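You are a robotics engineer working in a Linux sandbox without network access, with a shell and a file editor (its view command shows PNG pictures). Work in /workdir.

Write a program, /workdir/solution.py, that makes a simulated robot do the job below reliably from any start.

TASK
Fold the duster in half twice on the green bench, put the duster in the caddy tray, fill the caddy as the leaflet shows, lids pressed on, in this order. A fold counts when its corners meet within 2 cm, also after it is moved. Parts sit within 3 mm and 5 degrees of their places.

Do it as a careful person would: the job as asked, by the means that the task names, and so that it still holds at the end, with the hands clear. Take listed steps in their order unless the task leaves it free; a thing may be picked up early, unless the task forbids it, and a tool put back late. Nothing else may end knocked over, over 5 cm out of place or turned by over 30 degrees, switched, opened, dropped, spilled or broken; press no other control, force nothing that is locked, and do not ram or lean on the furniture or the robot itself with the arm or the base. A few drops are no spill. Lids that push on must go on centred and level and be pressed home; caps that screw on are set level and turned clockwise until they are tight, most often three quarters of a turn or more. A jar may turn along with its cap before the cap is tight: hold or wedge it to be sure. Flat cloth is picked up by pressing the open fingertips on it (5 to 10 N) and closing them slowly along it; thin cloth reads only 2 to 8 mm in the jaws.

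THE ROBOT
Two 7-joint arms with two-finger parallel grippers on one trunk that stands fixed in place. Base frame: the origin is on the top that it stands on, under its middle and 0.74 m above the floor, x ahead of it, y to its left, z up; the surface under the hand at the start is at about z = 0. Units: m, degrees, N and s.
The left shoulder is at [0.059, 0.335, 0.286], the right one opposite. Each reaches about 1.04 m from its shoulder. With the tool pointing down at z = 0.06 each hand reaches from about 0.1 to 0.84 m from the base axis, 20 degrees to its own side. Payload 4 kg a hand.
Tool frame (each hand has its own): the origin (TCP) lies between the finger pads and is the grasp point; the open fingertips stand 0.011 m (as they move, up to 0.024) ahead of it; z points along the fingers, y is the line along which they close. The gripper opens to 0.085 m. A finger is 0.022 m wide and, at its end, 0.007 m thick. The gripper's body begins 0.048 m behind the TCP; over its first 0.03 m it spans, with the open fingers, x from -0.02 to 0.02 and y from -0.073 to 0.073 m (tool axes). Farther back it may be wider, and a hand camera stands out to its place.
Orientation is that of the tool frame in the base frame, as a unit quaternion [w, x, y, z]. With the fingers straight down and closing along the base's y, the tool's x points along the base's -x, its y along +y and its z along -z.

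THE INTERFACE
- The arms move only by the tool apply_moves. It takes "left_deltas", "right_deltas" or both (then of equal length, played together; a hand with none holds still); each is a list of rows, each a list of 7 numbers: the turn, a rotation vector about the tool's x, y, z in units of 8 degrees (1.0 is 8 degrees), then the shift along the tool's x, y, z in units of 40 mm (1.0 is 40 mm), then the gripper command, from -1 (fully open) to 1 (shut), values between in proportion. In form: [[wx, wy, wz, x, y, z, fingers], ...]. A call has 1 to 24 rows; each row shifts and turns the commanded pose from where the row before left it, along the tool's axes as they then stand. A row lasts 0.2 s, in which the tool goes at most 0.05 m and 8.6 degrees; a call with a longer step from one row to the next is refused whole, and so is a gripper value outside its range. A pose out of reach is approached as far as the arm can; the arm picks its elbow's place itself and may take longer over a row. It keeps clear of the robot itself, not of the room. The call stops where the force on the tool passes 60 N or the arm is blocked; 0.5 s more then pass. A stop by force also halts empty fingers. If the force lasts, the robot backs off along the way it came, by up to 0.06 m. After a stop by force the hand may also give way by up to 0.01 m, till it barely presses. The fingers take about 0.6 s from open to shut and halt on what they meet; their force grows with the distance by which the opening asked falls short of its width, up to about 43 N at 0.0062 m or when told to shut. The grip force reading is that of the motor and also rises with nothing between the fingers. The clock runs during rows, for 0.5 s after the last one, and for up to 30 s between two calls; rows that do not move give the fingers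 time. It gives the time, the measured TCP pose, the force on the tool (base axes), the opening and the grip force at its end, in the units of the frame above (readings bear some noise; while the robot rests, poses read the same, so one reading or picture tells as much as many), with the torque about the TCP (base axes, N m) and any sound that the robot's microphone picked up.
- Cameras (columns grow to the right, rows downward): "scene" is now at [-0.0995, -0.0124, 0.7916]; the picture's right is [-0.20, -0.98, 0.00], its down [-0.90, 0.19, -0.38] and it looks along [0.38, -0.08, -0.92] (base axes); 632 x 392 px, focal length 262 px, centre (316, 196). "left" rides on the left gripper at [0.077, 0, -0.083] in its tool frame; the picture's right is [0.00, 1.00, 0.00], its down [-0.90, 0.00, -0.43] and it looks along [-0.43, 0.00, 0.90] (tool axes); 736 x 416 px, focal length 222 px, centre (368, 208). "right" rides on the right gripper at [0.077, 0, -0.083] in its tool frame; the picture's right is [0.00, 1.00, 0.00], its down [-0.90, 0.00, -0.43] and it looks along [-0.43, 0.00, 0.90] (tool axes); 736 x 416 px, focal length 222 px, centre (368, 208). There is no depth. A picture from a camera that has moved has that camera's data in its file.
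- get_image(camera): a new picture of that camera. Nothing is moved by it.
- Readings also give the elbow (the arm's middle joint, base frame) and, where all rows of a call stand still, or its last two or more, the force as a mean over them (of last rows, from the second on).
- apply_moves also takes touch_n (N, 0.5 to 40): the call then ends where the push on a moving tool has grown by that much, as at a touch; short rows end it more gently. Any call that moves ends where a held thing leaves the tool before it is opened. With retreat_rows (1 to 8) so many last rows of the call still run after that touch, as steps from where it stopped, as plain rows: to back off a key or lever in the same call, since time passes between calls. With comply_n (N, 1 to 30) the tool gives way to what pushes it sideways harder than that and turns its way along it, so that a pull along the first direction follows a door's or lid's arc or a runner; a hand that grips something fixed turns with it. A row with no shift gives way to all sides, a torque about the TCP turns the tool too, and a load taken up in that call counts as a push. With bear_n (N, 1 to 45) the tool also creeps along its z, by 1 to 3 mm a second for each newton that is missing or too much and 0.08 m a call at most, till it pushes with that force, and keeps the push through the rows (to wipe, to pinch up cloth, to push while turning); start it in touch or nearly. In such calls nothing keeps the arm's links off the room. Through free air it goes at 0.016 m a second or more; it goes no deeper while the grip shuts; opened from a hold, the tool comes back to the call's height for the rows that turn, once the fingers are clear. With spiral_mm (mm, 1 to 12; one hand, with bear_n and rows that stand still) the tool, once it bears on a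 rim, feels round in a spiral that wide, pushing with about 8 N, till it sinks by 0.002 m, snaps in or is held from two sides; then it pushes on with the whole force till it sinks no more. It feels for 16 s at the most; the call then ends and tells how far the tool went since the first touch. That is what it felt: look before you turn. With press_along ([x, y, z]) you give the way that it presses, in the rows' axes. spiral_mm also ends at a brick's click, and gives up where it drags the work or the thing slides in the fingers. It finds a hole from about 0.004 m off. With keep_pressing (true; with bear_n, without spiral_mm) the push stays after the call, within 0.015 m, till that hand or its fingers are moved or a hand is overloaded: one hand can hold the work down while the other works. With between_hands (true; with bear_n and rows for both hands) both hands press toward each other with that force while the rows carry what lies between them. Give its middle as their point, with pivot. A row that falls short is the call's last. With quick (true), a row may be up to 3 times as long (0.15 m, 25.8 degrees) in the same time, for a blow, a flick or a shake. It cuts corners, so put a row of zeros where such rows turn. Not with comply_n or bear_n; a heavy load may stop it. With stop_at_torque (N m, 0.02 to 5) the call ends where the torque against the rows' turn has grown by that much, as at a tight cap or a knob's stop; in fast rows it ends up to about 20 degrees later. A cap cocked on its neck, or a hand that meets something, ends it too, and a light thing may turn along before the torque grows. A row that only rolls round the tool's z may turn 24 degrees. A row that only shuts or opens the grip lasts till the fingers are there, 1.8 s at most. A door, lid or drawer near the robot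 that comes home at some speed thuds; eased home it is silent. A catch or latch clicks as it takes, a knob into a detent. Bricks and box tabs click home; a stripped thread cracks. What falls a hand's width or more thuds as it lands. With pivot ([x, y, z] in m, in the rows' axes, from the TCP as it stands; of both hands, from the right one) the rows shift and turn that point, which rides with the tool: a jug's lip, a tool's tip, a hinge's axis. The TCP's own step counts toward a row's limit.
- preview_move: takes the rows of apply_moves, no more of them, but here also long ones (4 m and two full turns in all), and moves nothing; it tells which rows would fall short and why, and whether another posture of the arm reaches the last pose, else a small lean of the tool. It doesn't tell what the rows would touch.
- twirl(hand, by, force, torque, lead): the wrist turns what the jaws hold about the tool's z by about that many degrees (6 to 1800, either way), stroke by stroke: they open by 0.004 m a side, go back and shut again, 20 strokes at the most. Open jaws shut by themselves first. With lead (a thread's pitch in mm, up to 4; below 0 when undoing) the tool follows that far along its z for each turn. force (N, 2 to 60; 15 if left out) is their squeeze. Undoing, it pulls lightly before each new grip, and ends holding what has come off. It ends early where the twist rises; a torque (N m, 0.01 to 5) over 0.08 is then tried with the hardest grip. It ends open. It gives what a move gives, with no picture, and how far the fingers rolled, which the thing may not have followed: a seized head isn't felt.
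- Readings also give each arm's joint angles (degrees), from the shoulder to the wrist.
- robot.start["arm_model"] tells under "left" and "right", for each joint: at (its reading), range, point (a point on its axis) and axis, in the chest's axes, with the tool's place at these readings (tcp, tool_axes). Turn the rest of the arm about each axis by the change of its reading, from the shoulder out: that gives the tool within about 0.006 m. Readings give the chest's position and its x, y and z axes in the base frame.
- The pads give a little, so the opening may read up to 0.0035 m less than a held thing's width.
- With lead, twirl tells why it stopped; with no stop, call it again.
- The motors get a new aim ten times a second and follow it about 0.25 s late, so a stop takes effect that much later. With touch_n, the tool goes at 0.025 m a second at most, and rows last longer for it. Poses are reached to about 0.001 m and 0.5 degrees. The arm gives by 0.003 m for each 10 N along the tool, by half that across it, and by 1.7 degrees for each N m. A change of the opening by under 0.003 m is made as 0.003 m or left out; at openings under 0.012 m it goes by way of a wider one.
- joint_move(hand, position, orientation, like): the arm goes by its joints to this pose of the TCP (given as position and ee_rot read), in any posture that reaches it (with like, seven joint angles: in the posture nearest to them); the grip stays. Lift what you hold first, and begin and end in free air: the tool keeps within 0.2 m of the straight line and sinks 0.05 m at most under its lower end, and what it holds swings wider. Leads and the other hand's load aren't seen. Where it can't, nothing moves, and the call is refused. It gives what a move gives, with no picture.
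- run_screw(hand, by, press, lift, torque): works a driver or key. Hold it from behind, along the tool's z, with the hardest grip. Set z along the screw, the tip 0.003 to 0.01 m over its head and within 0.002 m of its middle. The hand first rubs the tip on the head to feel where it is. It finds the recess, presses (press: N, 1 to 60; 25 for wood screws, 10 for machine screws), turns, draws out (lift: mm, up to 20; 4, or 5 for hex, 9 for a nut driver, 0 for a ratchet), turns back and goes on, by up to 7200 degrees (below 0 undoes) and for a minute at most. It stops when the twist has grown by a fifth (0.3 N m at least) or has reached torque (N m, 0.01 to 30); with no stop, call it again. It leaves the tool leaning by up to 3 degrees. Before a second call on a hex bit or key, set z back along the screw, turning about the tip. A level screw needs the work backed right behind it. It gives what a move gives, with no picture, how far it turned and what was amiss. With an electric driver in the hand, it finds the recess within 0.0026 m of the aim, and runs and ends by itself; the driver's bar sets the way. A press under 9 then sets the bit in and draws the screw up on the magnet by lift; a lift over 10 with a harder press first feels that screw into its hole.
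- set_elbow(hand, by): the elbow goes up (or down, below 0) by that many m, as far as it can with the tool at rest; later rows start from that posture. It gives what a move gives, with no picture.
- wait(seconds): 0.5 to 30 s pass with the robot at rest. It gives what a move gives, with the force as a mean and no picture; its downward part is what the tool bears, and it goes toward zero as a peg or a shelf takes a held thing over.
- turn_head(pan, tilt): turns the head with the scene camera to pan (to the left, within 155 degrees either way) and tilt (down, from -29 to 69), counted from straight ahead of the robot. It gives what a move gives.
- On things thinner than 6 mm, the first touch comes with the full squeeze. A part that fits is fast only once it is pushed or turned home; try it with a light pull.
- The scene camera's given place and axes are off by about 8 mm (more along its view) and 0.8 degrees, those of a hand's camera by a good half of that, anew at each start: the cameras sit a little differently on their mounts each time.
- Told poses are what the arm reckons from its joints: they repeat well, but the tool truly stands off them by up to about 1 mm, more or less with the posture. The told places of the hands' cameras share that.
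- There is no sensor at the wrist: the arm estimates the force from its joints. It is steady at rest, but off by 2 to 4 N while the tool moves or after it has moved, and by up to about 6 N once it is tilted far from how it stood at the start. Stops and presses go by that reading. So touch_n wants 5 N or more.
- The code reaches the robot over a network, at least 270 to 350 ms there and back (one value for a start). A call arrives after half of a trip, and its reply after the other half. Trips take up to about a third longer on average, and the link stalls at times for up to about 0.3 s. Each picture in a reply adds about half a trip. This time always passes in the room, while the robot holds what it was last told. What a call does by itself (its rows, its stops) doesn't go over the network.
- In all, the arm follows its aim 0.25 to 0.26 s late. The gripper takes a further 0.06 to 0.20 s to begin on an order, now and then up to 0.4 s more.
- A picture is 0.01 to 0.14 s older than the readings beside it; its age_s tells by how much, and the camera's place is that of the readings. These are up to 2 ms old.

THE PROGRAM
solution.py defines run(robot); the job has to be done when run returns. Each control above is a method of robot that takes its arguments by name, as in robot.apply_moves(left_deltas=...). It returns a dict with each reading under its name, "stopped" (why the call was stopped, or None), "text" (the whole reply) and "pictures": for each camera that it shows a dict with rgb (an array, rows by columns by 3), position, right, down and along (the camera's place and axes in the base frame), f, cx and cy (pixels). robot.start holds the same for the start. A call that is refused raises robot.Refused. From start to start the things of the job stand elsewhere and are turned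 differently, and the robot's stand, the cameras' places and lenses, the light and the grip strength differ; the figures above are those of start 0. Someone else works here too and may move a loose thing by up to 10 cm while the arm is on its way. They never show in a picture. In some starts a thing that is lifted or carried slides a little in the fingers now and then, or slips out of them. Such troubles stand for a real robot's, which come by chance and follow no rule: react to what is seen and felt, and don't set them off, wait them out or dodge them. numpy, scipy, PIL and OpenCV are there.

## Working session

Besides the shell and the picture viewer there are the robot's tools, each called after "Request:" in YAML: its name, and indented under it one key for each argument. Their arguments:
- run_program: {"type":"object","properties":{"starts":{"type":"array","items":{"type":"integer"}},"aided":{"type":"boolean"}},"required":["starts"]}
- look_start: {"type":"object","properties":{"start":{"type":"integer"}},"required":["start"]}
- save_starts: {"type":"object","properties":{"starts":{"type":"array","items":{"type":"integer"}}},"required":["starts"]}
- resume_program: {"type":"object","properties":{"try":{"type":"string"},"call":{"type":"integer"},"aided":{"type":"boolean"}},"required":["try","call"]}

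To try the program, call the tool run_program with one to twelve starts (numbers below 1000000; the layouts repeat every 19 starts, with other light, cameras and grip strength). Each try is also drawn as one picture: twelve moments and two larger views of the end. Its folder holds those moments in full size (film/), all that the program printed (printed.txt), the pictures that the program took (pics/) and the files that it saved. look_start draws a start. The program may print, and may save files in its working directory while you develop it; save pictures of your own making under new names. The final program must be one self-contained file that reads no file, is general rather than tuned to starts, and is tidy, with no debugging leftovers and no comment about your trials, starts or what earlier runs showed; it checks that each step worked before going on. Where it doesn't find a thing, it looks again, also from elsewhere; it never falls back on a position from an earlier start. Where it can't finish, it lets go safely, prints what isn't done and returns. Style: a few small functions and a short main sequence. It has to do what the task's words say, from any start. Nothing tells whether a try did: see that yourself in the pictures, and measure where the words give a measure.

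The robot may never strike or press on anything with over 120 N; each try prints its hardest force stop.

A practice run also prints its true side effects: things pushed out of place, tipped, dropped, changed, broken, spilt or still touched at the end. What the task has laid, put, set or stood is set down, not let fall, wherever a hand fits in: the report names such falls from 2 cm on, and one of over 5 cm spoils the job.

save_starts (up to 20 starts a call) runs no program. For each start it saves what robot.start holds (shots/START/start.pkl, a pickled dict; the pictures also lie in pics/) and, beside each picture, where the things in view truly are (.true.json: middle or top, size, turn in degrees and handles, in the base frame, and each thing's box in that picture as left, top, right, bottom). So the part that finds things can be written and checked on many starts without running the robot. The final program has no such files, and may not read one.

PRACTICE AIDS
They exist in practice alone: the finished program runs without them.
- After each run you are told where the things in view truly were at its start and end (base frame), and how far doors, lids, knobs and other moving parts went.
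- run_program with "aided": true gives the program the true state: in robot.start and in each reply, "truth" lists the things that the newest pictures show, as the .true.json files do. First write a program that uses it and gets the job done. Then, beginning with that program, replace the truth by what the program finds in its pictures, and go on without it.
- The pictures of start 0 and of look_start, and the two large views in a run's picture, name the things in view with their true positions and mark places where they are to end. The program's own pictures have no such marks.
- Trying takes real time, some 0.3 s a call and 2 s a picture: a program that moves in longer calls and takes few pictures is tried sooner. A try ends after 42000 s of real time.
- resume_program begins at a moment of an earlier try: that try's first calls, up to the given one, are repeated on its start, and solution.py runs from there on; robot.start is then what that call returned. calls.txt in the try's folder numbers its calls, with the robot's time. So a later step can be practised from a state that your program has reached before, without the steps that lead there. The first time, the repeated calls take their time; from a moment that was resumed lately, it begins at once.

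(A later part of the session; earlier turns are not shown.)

View /workdir/v/a.png

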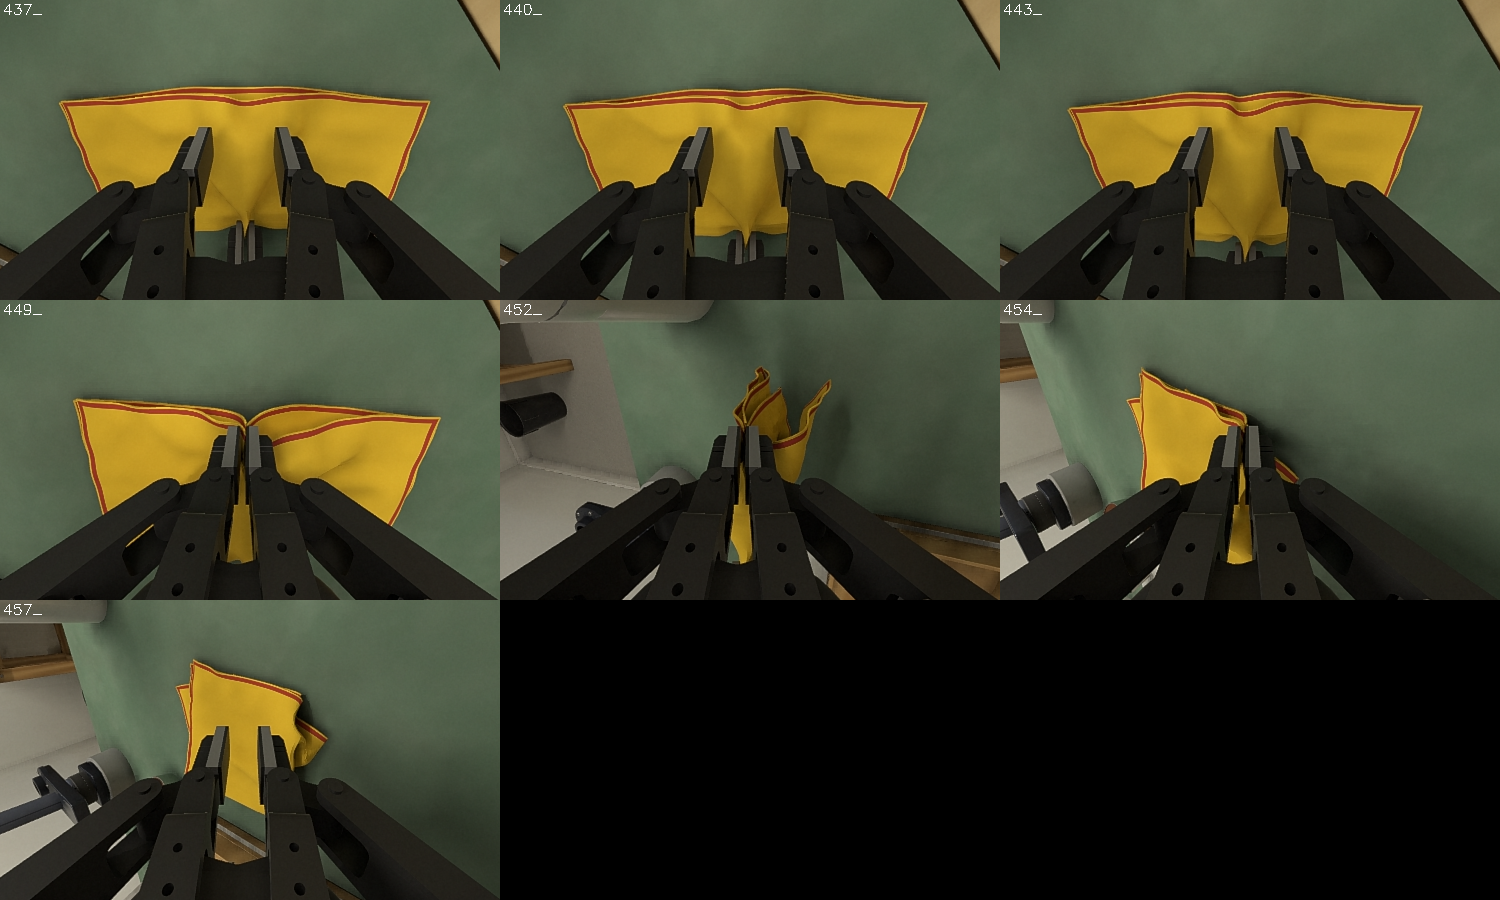

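```bash
cd /workdir && ls src && wc -l src/*.py && cat src/85_cloth.py
```

```text
10_geom.py
20_arm.py
30_rig.py
40_see.py
45_shape.py
50_caddy.py
55_parts.py
60_plan.py
70_fill.py
80_cloth_see.py
85_cloth.py
90_main.py
   120 src/10_geom.py
   117 src/20_arm.py
   263 src/30_rig.py
   117 src/40_see.py
   141 src/45_shape.py
    83 src/50_caddy.py
   161 src/55_parts.py
   157 src/60_plan.py
   176 src/70_fill.py
   251 src/80_cloth_see.py
   524 src/85_cloth.py
    66 src/90_main.py
  2176 total


# ---------------------------------------------------------------- handling the duster

TRAY = np.array([0, 0.079, 0.018])    # the middle of the tray's floor on the caddy


def beside(rig, x, y):
    """A place on the bench: x ahead of the robot, y to the left of the caddy's middle."""
    return np.array([x, rig.room.board[1, 3] + y, 0])


def on_bench(rig, view):
    return ground(rig, view.middle[None])[0] == 0


def in_tray(rig, points, margin=0.0):
    return (np.abs(apply(inv(rig.room.caddy), points) - TRAY)[..., :2] < np.add((0.092, 0.095), margin)).all(axis=-1)


def stand_back(rig, y):
    rig.travel("right", pose(apply(rig.room.board, (-0.04, y, 0.2)), downward(-120)))


def stand_aside(rig):
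    rig.travel("left", pose(beside(rig, 0.42, 0.5) + 0.25 * Z, downward(250, 25)))


def overview(rig, middle):
    """Look at the whole duster from two places above it."""
    stand_back(rig, min(0.05, middle[1] - rig.room.board[1, 3] - 0.33))
    rig.jaws({"left": FULL_OPEN})
    for _ in range(3):
        spots = [level(middle, 0.25) + (-0.025, y, 0) for y in (-0.06, 0.06)]
        pictures = []
        for spot in sorted(spots, key=lambda spot: norm(spot - rig.tool("left")[:3, 3])):
            rig.travel("left", pose(spot.clip((0.3, -1, 0), (0.48, 1, 1)), downward(200, -15)))
            pictures.append(look(rig, "left"))
        view = TopView(pictures, middle)
        if in_tray(rig, view.middle):
            view = TopView(pictures, middle, height=0.022, within=lambda points: in_tray(rig, points))
        if view.whole:
            return view
        middle = view.middle
    raise Trouble("the duster is partly hidden")


def holding(rig, holds, square=False):
    """Poses for a series of holds. The hands keep their slants, so they do not twist the cloth that they grip."""
    stances, shortfall = rig.stances(holds, square)
    if shortfall > 0.015:
        raise NoRoom("the hands have no room there")
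    return stances


def upright(rig, tips, yaws, square=False):
    """The poses that put the fingertips of the left hand, or of both, on these points from above."""
    return holding(rig, [{hand: (tip, yaw, 0, 0) for hand, tip, yaw in zip(HANDS, tips, yaws)}], square)[0]


def facing(line):
    """The yaw at which the left hand's fingers close across a line."""
    return (bearing(line) - 35) % 180 + 125


def abreast(middle, height, line, close, tilt=0):
    """A hold for both hands at the ends of a line from the right one to the left one. Close together, both cameras stand outside.

    A tilt moves the wrists to the right of that line."""
    left, right = level(middle, height) + np.outer([0.5, -0.5], line)
    if close:
        return {"left": (left, bearing(line) + 180, 6, -tilt), "right": (right, bearing(line), 6, tilt)}
    return {"left": (left, bearing(line) + 180, 3, -tilt), "right": (right, bearing(line) + 180, -3, -tilt)}


def tips_of(rig, hands=HANDS):
    return np.array([apply(rig.tool(h), Z * fingertip(0)) for h in hands])


def carry(rig, stances, speed=0.1):
    """Move through these poses, and make sure that the cloth is still held."""
    rig.glide({h: [s[h] for s in stances] for h in stances[0]}, speed)
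    if min(rig.width(h) for h in stances[0]) < 0.0008:
        raise Trouble("the duster is not in the fingers")


def come_down(rig, view, grips, onward, opening):
    """Bring the fingertips down on the cloth, unless it has moved since it was seen."""
    low = {h: shifted(f, Z * (0.005 + 0.011 * abs(f[2, 0]))) for h, f in grips.items()}
    rig.jaws(dict.fromkeys(grips, min(opening, 0.025)))
    apart = {h: 0.03 * unit(level(f[:3, 3] - np.mean(list(grips.values()), axis=0)[:3, 3])) for h, f in grips.items()}
    rig.line_up({h: [shifted(low[h], 0.05 * Z + apart[h]), low[h], *(s[h] for s in onward)] for h in grips})
    hand = min(grips)
    close = TopView([look(rig, hand)], apply(grips[hand], Z * fingertip(0)), 0.04)
    agreement = np.mean((view.at(view.mask, close.points(np.argwhere(close.seen))) > 0.5) == close.mask[close.seen])
    log('  agree', round(agreement, 2))
    if agreement < 0.75:
        raise Trouble("the duster has moved")
    rig.jaws(dict.fromkeys(grips, opening))
    rig.glide({h: [low[h] @ pose(Z * (fingertip(0) - fingertip(opening)))] for h in grips}, 0.08)


def rub(rig, hands, opening, force, goals=None):
    """Press the fingertips on the cloth and close or open them slowly along it; the hands may meanwhile move to given poses."""
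    start, count = rig.command(hands[0]), round(abs(rig.opening[hands[0]] - opening) / 0.0045)
    rig.opening.update(dict.fromkeys(hands, opening))
    rows = {h: np.c_[np.zeros((count + 4, 6)), np.pad(np.linspace(start, rig.command(h), count), (3, 1), "edge")] for h in hands}
    for hand in goals or ():
        move = inv(rig.tool(hand)) @ goals[hand]
        rows[hand][4:-1, :6] = np.r_[Rotation.from_matrix(move[:3, :3]).as_rotvec(degrees=True) / 8, move[:3, 3] / 0.04] / (count - 1)
    with suppress(Slipped):    # layers that shift between the fingers
        rig.play(rows, bear_n=force)


def shut_on(rig, hands, force, goals=None):
    rub(rig, hands, 0, force, goals)
    rig.play(dict.fromkeys(hands, [[0] * 6 + [1]]))
    log('  shut', rig.robot.n, [(rig.width(h), round(angle_between(rig.tool(h)[:3, 2], -Z))) for h in hands])
    if min(rig.width(h) for h in hands) < 0.0008:
        raise Trouble("the fingers closed on nothing")


def on_top(rig, hands, force):
    """The reading at which hands that now touch nothing will press with this force."""
    return force + max(0, *(-rig.force(h) @ rig.tool(h)[:3, 2] for h in hands))


def pinch(rig, view, grips, onward):
    """Bring the open fingertips down to the cloth and take hold of it."""
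    come_down(rig, view, grips, onward, 0.045)
    shut_on(rig, list(grips), 8)
    cnote(rig, 'pinched', grips)


def release(rig, stances, opening=0.016):
    """Open the fingers a little and move them off the cloth through these poses."""
    rig.jaws(dict.fromkeys(stances[0], opening), 3)
    try:
        rig.glide({h: [s[h] for s in stances] for h in stances[0]}, 0.05)
    except Slipped:    # cloth that still leant on a finger
        rig.glide({h: [s[h] for s in stances[-2:]] for h in stances[0]}, 0.05)


def stepped(stance, *steps):
    return [{hand: shifted(frame, step) for hand, frame in stance.items()} for step in steps]


def wipe(rig, stance, speed):
    """Press the shut fingertips on the cloth, move them to these poses, and lift them off."""
    rig.play(dict.fromkeys(stance, [[0] * 6 + [1]] * 6), bear_n=8)
    rig.glide({h: [frame] for h, frame in stance.items()}, speed, bear_n=8)
    rig.glide({h: [shifted(rig.tool(h), 0.07 * Z)] for h in stance}, 0.08)


def drag_along(rig, view, spot, goal):
    """Draw a spot of the duster along the bench."""
    if ground(rig, spot[None])[0] > 0:
        raise NoRoom("that part of the duster is not on the bench")
    start, end = (upright(rig, [level(p, 0.001)], [facing(spot - view.middle)]) for p in (spot, goal))
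    come_down(rig, view, start, [end], 0)
    wipe(rig, end, 0.09)


def square_up(rig, view):
    """Press the shut fingertips of both hands on the duster's shorter diagonal, and stretch it until the duster is square."""
    way = unit(min(view.quad[[1, 2]] - view.quad[[3, 0]], key=norm))
    start, end = holding(rig, [abreast(view.middle + (0.02 + pull / 2) * way, 0.001, (0.29 + pull) * way, close=False)
                               for pull in (0, min(0.005 + 0.7 * view.skew, 0.024))])
    come_down(rig, view, start, [end], 0)
    log(f'ACT Q{view.skew * 1000:.0f}')
    wipe(rig, end, 0.02)
    return view.middle


def corner_on_top(rig, view):
    """Look closely at the far side of a heap for a corner that stands free on it."""
    pictures = []
    for y in (0.04, -0.01, -0.06):
        rig.travel("left", pose(level(view.middle, 0.1) + (0.02, y, 0), downward(190)))
        pictures.append(look(rig, "left"))
    return next((c for c in raised_corners(pictures) if c.point[0] > view.middle[0] and view.at(grown(view.mask, 6), c.point) > 0.5), None)


def peel(rig, corner):
    """Take a corner off the top of the heap, without what lies under it, and draw it out."""
    tip, inward = corner.point, unit(corner.sides.sum(axis=0))
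    goal = beside(rig, rig.room.board[0, 3] + 0.245, 0.58)
    way, yaw = unit(level(goal - tip)), bearing(inward) % 360
    path = [(tip + 0.008 * inward + 0.05 * Z, yaw), (tip + 0.008 * inward - 0.012 * Z, yaw), (tip + 0.04 * Z, yaw),
            (level(tip + 0.04 * way, 0.09), (yaw + 215) / 2), (level(tip + 0.1 * way, 0.09), 215),
            (level(goal - 0.04 * way, 0.025), 215), (level(goal, 0.01), 215)]
    above, grip, *moves = holding(rig, [{"left": (*hold, 0, 0)} for hold in path])
    off = stepped(moves[-1], 0.012 * way, 0.02 * (way + Z), 0.02 * way + 0.06 * Z)
    rig.jaws({"left": 0.04})
    rig.line_up({"left": [stance["left"] for stance in (above, grip, *moves, *off)]})
    rig.glide({"left": [grip["left"]]}, 0.04)
    rig.jaws({"left": 0}, 6)
    log('ACT P' + mm([rig.width('left') * 10]))
    cnote(rig, f'shut {mm(tip)} {yaw:.0f}', ['left'])
    carry(rig, moves, 0.08)
    release(rig, off)
    return goal - 0.16 * way


def draw_out(rig, view):
    """Draw the duster along by a corner, which pulls out what lies loose or trails under it. A heap is drawn away from the robot."""
    with suppress(NoRoom):
        if view.heaped and view.middle[0] < 0.46 and (corner := corner_on_top(rig, view)):
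            return peel(rig, corner)
        if view.flaws == 1 and view.area > 0.97 and view.skew > 0.005:
            return square_up(rig, view)
    places = [(0.65, 0.35), (0.65, 0.56), (0.28, 0.56), (0.26, 0.35)] + ([(0.25, 0.265)] if view.open else [(0.28, 0.23), (0.42, 0.23)])
    goals = [beside(rig, *place) for place in places]
    choices = [(corner, goal, 1.6 if corner.hemmed else 0.6 + 0.4 * view.hemmed_at(corner.point)) for corner in view.corners for goal in goals]
    choices += [(view.corner_towards(unit(level(goal - view.middle))), goal, 0.3) for goal in goals]
    choices += [(corner, (corner.point + 0.12 * unit(corner.point - view.middle)).clip(beside(rig, 0.25, y), beside(rig, 0.66, 0.58)), 1.6)
                for corner in view.corners if corner.hemmed and view.open for y in (0.25, 0.31)]

    def promise(corner, goal, worth):
        way = level(goal - corner.point)
        outward = np.interp(angle_between(way, corner.point - view.middle), [50 + 30 * view.heaped, 90], [1, 0])
        loose = 5 + 1000 * view.slack(corner) if view.open else 50 + 300 * view.heaped * unit(way)[0]
        return worth * outward * (loose + np.maximum(-view.folds() @ unit(way), 0).sum()) * min(norm(way), 0.24)

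    for corner, goal, _ in sorted(choices, key=lambda choice: -promise(*choice))[:12]:
        with suppress(NoRoom):
            log('  drag', mm(corner.point[:2] - beside(rig, 0, 0)[:2]), mm(goal[:2] - beside(rig, 0, 0)[:2]))
            drag_along(rig, view, corner.point + 0.014 * unit(corner.sides.sum(axis=0)), goal)
            return level(goal) + 0.13 * unit(level(view.middle - goal))
    raise NoRoom("the duster is out of reach")


def hang(rig, view):
    """Lift the duster where the fingers have room, best near a true corner, till it falls open, and trail it onto the bench."""
    inside = ndimage.distance_transform_edt(view.mask)
    spots = view.points(np.argwhere(inside > min(22, inside.max() / 2))[::20])
    aim = next((corner.point for corner in view.corners if corner.hemmed), beside(rig, 0.3, 0.4))
    spot = spots[np.argmax(rig.gaps(spots[:, None] * [1, 1, 0] + 0.05 * Z, 0).clip(max=0.045) - 0.02 * norm(aim - spots))]
    spot = level(spot, ground(rig, spot[None])[0] + 0.04)
    trail = [(beside(rig, x, 0.41) + z * Z, 270, 0, 0) for x, z in ((0.26, 0.39), (0.27, 0.335), (0.56, 0.04), (0.6, 0.012))]
    above, *moves = (holding(rig, [{"left": hold}])[0] for hold in [(spot, 200, 0, 0), (level(spot, 0.15), 200, 0, 0), *trail])
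    rig.jaws({"left": 0.035})
    rig.travel("left", above["left"], *(move["left"] for move in moves))
    rig.glide({"left": [shifted(above["left"], -0.055 * Z)]}, 0.015, touch_n=6)
    shut_on(rig, ["left"], 7)
    log('ACT H' + mm([rig.width('left') * 10]))
    carry(rig, moves[:2], 0.15)
    carry(rig, moves[2:], 0.12)
    release(rig, stepped(moves[-1], 0.06 * Z), 0.025)
    return beside(rig, 0.46, 0.4)


def edge_pairs(view, fussy):
    """Pairs of corners or of other points on one edge, for the left and the right hand. The best come first."""
    ends, pairs = [c for c in view.corners if c.hemmed], []
    if not (fussy and view.heaped):
        ends += view.hem_ends()
    for left, right in itertools.permutations(ends, 2):
        line, whole = left.point - right.point, left.hemmed and right.hemmed
        (a, a_in), (b, b_in) = left.sides_by(-line), right.sides_by(line)
        if (0.115 + 0.015 * fussy < norm(line) < 0.31 and -10 < bearing(line) < 150 and max(angle_between([a, -b], -line)) < 40
                and a_in @ b_in > 0 and (whole or view.one_hem(left.point, right.point))):
            if (plain := view.plain(left, a, a_in) and view.plain(right, b, b_in)) or not fussy:
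                pairs.append((abs(bearing(line) - 90) / 100 - 0.2 * a_in[0] - 2 * plain - whole - 6 * norm(line), left, right))
    return [pair[1:] for pair in sorted(pairs, key=lambda pair: pair[0])[:10]]


def stretch(rig, held, widest):
    """Part the hands until the cloth between them is taut; gives a span that is just short of that."""
    if not rig.glide({h: [frame] for h, frame in held(widest).items()}, 0.02, touch_n=7):
        return widest
    span = norm(np.subtract(*tips_of(rig))) - 0.008
    carry(rig, [held(span)])
    return span


def smooth_out(rig, hands, step):
    """Open the pinches on the bench, so that the fingertips wipe them flat."""
    rub(rig, hands, 0.045, on_top(rig, hands, 4), {h: shifted(rig.tool(h), step) for h in hands})
    with suppress(Slipped):
        rig.glide({h: [shifted(rig.tool(h), 0.02 * Z)] for h in hands}, 0.05)
    rig.glide({h: [raised(rig.tool(h), 0.085)] for h in hands}, 0.08)


def turn_out(rig, view, fold, way, length):
    """Lift the duster beside a tucked corner and sweep it inward, so that the bench turns the corner out; then draw it back.

    A mere dog-ear springs open when it is pinched crosswise."""
    across = np.cross(Z, way)
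    inset, height, sweep, lines = (0.026, 0.042, 0.05, [way, across]) if length > 0.022 else (0.032, 0.02, 0.012, [across])
    spots = level(fold) - inset * way + np.outer(sorted(np.arange(-0.04, 0.041, 0.002), key=abs), across)
    spot = spots[np.argmax(view.at(view.mask, spots[:, None] + np.outer([-0.03, 0.03], across)).min(axis=1))]
    path = (0, 0), (0, height), (-0.4 * sweep, 0.55 * height), (-sweep, 0.008), (0.025, 0.008), (0.02, 0.005)
    for line in lines if ground(rig, spot[None])[0] == 0 else ():
        with suppress(NoRoom):
            grip, *moves = holding(rig, [{"left": (spot + out * way + z * Z, facing(line), 0, 0)} for out, z in path], square=True)
            pinch(rig, view, grip, moves)
            log(f'ACT T{length * 1000:.0f}' + 'x' * (line is across) + mm([rig.width('left') * 10]))
            for leg in (moves[:1], moves[1:3], moves[3:]):
                carry(rig, leg, 0.05)
            smooth_out(rig, ["left"], 0 * way)
            return view.middle + 0.02 * way
    log('ACT noT')
    raise NoRoom("the tucked corner is out of reach")


def spread(rig, view, left, right):
    """Hang the duster up by two points near one edge, and lay it out flat.

    If it is tucked under, it is laid on its other face, where the tucks fall open.
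    Otherwise the hands go back a little at the end, so that the edge falls forward."""
    line, over = left.point - right.point, view.tucked_under
    sides = np.array([left.sides_by(-line), right.sides_by(line)])
    tips = np.array([level(left.point), level(right.point)]) + 0.02 * sides[:, 0] + 0.045 * sides[:, 1]
    whole, close, first = left.hemmed and right.hemmed, norm(tips[0] - tips[1]) < 0.125, norm(tips[0] - tips[1])
    first, widest = np.clip(first, 0.15 * whole, 0.244), 0.244
    yaws = np.array([bearing(line) + (bearing(side) - bearing(line) + 90) % 180 + 90 for side in sides[:, 0]]) - [0, 180 * close]
    way = heading(5 + 180 * over) * np.sign(np.cross(line, sides[:, 1].sum(axis=0))[2])
    start = np.minimum(beside(rig, 0.44, 0.455), (1, 0.305, 0)) - 0.195 * way
    landing = [(0.275, 0.03), (0.28, 0.012)] if over else [(0.275, 0.042), (0.272, 0.03), (0.247, 0.006)]

    def held(span, *path):
        return holding(rig, [abreast(start + gone * way, height, span * heading(95), close) for gone, height in path], square=len(path) > 1)

    def top(span):
        return held(span, (0, 0.282))[0]

    def down(span):
        return [*(held(span, point)[0] for point in ((0.005, 0.242), (0.04, 0.217), (0.08, 0.187))), *held(span, (0.235, 0.055), *landing)]

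    midway = holding(rig, [abreast((tips.mean(axis=0) + start) / 2, 0.19, first * unit(unit(line) + Y), close)])[0]
    up = [upright(rig, tips + 0.04 * Z, yaws), midway, top(first)]
    onward = [*up, top(widest), *down(widest), *stepped(down(widest)[-1], 0.025 * way)]
    pinch(rig, view, upright(rig, tips, yaws, square=True), onward)
    log('ACT', ('S' if whole else f's{first * 100:.0f}') + 'F' * over + f"{'+' if way[0] > 0 else '-'}" + mm([rig.width(h) * 10 for h in HANDS]))
    carry(rig, up, 0.12)
    moves = down(stretch(rig, top, widest) if first < widest - 0.01 else widest)
    cnote(rig, f'up {first:.3f} {way[0]:.0f}', HANDS)
    carry(rig, moves)
    if over:
        release(rig, stepped(moves[-1], 0.02 * way, 0.03 * way + 0.02 * Z, 0.03 * way + 0.07 * Z))
    else:
        smooth_out(rig, HANDS, 0.022 * way)
    return start + 0.18 * way


def halving(rig, tips, end, angle):
    """Poses that grip the cloth at both ends of a line across its middle, lift it, lay it down on its side, and leave it.

    It lands at a slant and is dragged to its end, so that its layers stay taut."""
    middle, line, back = tips.mean(axis=0), tips[0] - tips[1], heading(angle + 90)
    start, close, turned = end + 0.19 * back, norm(line) < 0.135, norm(line) * heading(angle)
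    trail = (0.19, 0.165, 17), (0.18, 0.142, 17), (0.125, 0.12, 17), (0.095, 0.096, 25), (0.04, 0.04, 35), (0, 0.013, 35)
    path = [(middle, 0, line, 0), (middle, 0.05, line, 0), ((middle + start) / 2, 0.17, line, 8),
            (start, 0.17, norm(line) * unit(line + turned), 17), *((end + left * back, height, turned, tilt) for left, height, tilt in trail)]
    grips, *moves = holding(rig, [abreast(*place, close, tilt) for *place, tilt in path], square=True)
    log('  leans', [round(np.degrees(np.arcsin(f[:3, 2] @ unit(line)))) for f in grips.values()])
    return grips, moves[:4], moves[4:], stepped(moves[-1], -0.022 * back, 0.02 * Z - 0.022 * back, 0.06 * Z)


def lay(rig, up, down, off):
    carry(rig, up)
    cnote(rig, 'hung', HANDS)
    carry(rig, down, 0.08)
    cnote(rig, 'laid', HANDS)
    release(rig, off)


def fold_once(rig, view):
    """Fold the duster in half: pick it up by both ends of its middle line, and lay it down on its side."""
    ends, end = view.middle_line, np.minimum(beside(rig, 0.425, 0.4), (1, 0.243, 0))
    grips, up, down, off = halving(rig, ends + np.outer([-0.02, 0.02], unit(ends[0] - ends[1])), end, 45)
    pinch(rig, view, grips, up + down + off)
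    lay(rig, up, down, off)
    return end + 0.06 * heading(120)


def dent(picture, spot, outward):
    """How deep a dent the outline beyond a spot shows, as it does where the lowest layer stands off the bench."""
    view, across = TopView([picture], spot, 0.09), np.outer(np.arange(-0.044, 0.045, 0.002), np.cross(outward, Z))
    cloth = view.at(view.mask, spot + across + np.arange(0.05, -0.01, -CELL)[:, None, None] * outward)
    edge = ndimage.uniform_filter1d(np.maximum.accumulate(cloth).sum(axis=0) * CELL, 3)
    log('ACT dent' + mm(10 * ((edge[:-28] + edge[28:]) / 2 - edge[14:-14]).max()))
    return ((edge[:-28] + edge[28:]) / 2 - edge[14:-14]).max()


def take_both_layers(rig, grips):
    """Pinch the doubled duster at its crease and lift that until both layers rise as one ridge for the other hand.

    That hand closes without pressing, which would shift the layers against each other."""
    def bring(hand, frame, height):
        rig.glide({hand: [shifted(frame, height * Z)]}, 0.05)

    left, right = (apply(grips[hand], Z * fingertip(0)) for hand in HANDS)
    tipped = about(right, spun(20, unit(np.cross(left - right, Z)))) @ grips["right"]
    bring("left", grips["left"], 0.05)
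    shut_on(rig, ["right"], on_top(rig, ["right"], 7))
    for lift in (0.015, 0.02, 0.03, 0.04, 0.05, 0.06):
        bring("right", tipped, lift)
        rig.jaws({"left": 0.035})
        if dent(look(rig, "left"), left, unit(left - right)) > 0.0023 or lift > 0.04:
            bring("left", grips["left"], 0.009)
            with suppress(Slipped):    # layers that shift between the fingers
                rig.jaws({"left": 0}, 10)
            rig.play({"left": [[0] * 6 + [1]]})
            log('ACT G' + mm([lift, rig.width('left') * 10, rig.width('right') * 10]))
            if rig.width("left") > 0.0027:
                return carry(rig, stepped(grips, max(lift, 0.02) * Z), 0.05)
            release(rig, stepped({"left": grips["left"]}, 0.05 * Z))
    raise Trouble("the fingers do not hold both layers of the duster")


def fold_again(rig, view):
    """Fold the doubled duster across."""
    ends = (view.quad + np.roll(view.quad, -1, axis=0))[np.argsort(view.size)[2:]] / 2
    ends, end = ends[np.argsort(ends @ view.folds().sum(axis=0))], beside(rig, (rig.room.board[0, 3] + 0.39) / 2, 0.31)
    log('ACT sk%.1f' % (1000 * (lower_middle(view, ends[0], unit(ends[1] - ends[0])) - ends[0]) @ heading(45)))
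    grips, up, down, off = halving(rig, ends + np.outer([-0.025, 0.012], unit(ends[0] - ends[1])), end, 88)
    come_down(rig, view, grips, up + down + off, 0.045)
    take_both_layers(rig, grips)
    lay(rig, up, down, off)
    return end + 0.06 * heading(170)


def stow(rig, view):
    """Draw the folded duster into the tray by the corner at which all its layers are joined."""
    corner = view.quad[np.argmax(view.quad @ view.folds().sum(axis=0))]
    way = unit(level(corner - view.middle))

    def held(point, height, angle, tilt):
        return {"right": (level(point, height), angle + 270, 0, -tilt)}

    path = (-0.1, 0.175, 0.09, -70, 20), (-0.08, 0.072, 0.09, -62, 25), (0.002, 0.031, 0.06, -34, 28), (0.05, 0.022, 0.031, -38, 25)
    grip, shut, *moves = holding(rig, [held(corner - 0.009 * way, 0, bearing(way), 9), held(corner - 0.027 * way, 0.005, bearing(way), 20),
                                       held(corner, 0.03, bearing(way), 15),
                                       *(held(apply(rig.room.caddy, (x, y, 0)), *rest) for x, y, *rest in path)], square=True)
    off = stepped(moves[-1], 0.008 * heading(-45), 0.012 * heading(-45) + 0.02 * Z, 0.06 * Z)
    stand_aside(rig)
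    come_down(rig, view, grip, moves + off, 0.042)
    shut_on(rig, ["right"], 8, shut)
    carry(rig, moves[:3], 0.08)
    carry(rig, moves[3:], 0.07)
    cnote(rig, 'laid', ["right"], 'right')
    release(rig, off)
    return apply(rig.room.caddy, TRAY)


def put_down(rig):
    """Lower whatever the fingers still hold, and let go of it."""
    with suppress(Trouble):
        if hands := [h for h in HANDS if rig.opening[h] == 0 and rig.width(h) > 0.0008]:
            if (drop := tips_of(rig, hands)[:, 2].min() - 0.012) > 0.003:
                rig.glide({h: [shifted(rig.tool(h), -drop * Z)] for h in hands}, 0.025, touch_n=6)
    for hand in HANDS:
        let_go(rig, hand)


def lift_open(rig, view, afresh=False):
    """Open the duster by lifting it: by one edge if there is one to be had, and else, to start afresh, by any spot."""
    if on_bench(rig, view) and not afresh:
        for pair in edge_pairs(view, fussy=True) + edge_pairs(view, fussy=False):
            with suppress(NoRoom):
                return spread(rig, view, *pair)
    with suppress(NoRoom):
        return hang(rig, view)
    return draw_out(rig, view)


def flatten_and_fold(rig, view, attempt):
    """Drag the duster about and turn out its corners for as long as that helps, and fold it once it lies flat. Else lift it."""
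    widest, idle, turns = view.area, 0, 0
    while on_bench(rig, view):
        if view.middle_line is not None and view.flaws <= (idle > 2) * (1 + (attempt > 14)):
            with suppress(NoRoom):
                return fold_once(rig, view)
        if idle > (2 if view.open and view.hem_depth < 0.02 else 0):
            break
        for tuck in view.tucks() if idle and turns < 3 else ():
            with suppress(NoRoom):
                view = overview(rig, turn_out(rig, view, *tuck))
                vnote(rig, view)
                widest, idle, turns = 0, 0, turns + 1
                break
        with suppress(NoRoom):
            view = overview(rig, draw_out(rig, view))
            vnote(rig, view)
            if view.layers:
                return view.middle
        widest, idle = max(widest, view.area), 0 if view.area > widest + 0.03 else idle + 1
    return lift_open(rig, view, afresh=attempt % 4 == 3 and not view.open)


def advance(rig, view, attempt):
    """Take the next step with the duster, going by how it lies. Gives where it should be afterwards."""
    if view.layers and on_bench(rig, view):
        with suppress(NoRoom):
            return stow(rig, view) if view.layers == 4 else fold_again(rig, view)
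    return flatten_and_fold(rig, view, attempt)


def spot_duster(rig):
    """Roughly where the duster is, by the head's camera."""
    for pan in (None, 25, -25, 60, -60):
        if pan:
            rig.state = rig.robot.turn_head(pan=pan, tilt=66)
        with suppress(Trouble):
            return TopView([look(rig, "scene")], beside(rig, 0.42, 0.1), 0.65).middle
    raise Trouble("the duster is not in view")


def do_duster(rig, middle):
    """Spread the duster, fold it twice and put it in the tray; what is seen to have gone wrong is done again."""
    for attempt in range(24):
        try:
            middle, view = None, overview(rig, spot_duster(rig) if middle is None else middle)
            vnote(rig, view)
            if view.layers == 4 and in_tray(rig, view.middle, -0.06):
                return
            middle = advance(rig, view, attempt)
        except Trouble as trouble:
            log('TROUBLE', trouble)
            print(f"duster: {trouble}; trying again")
            put_down(rig)
    raise Trouble("the duster is not folded and in the tray")
```

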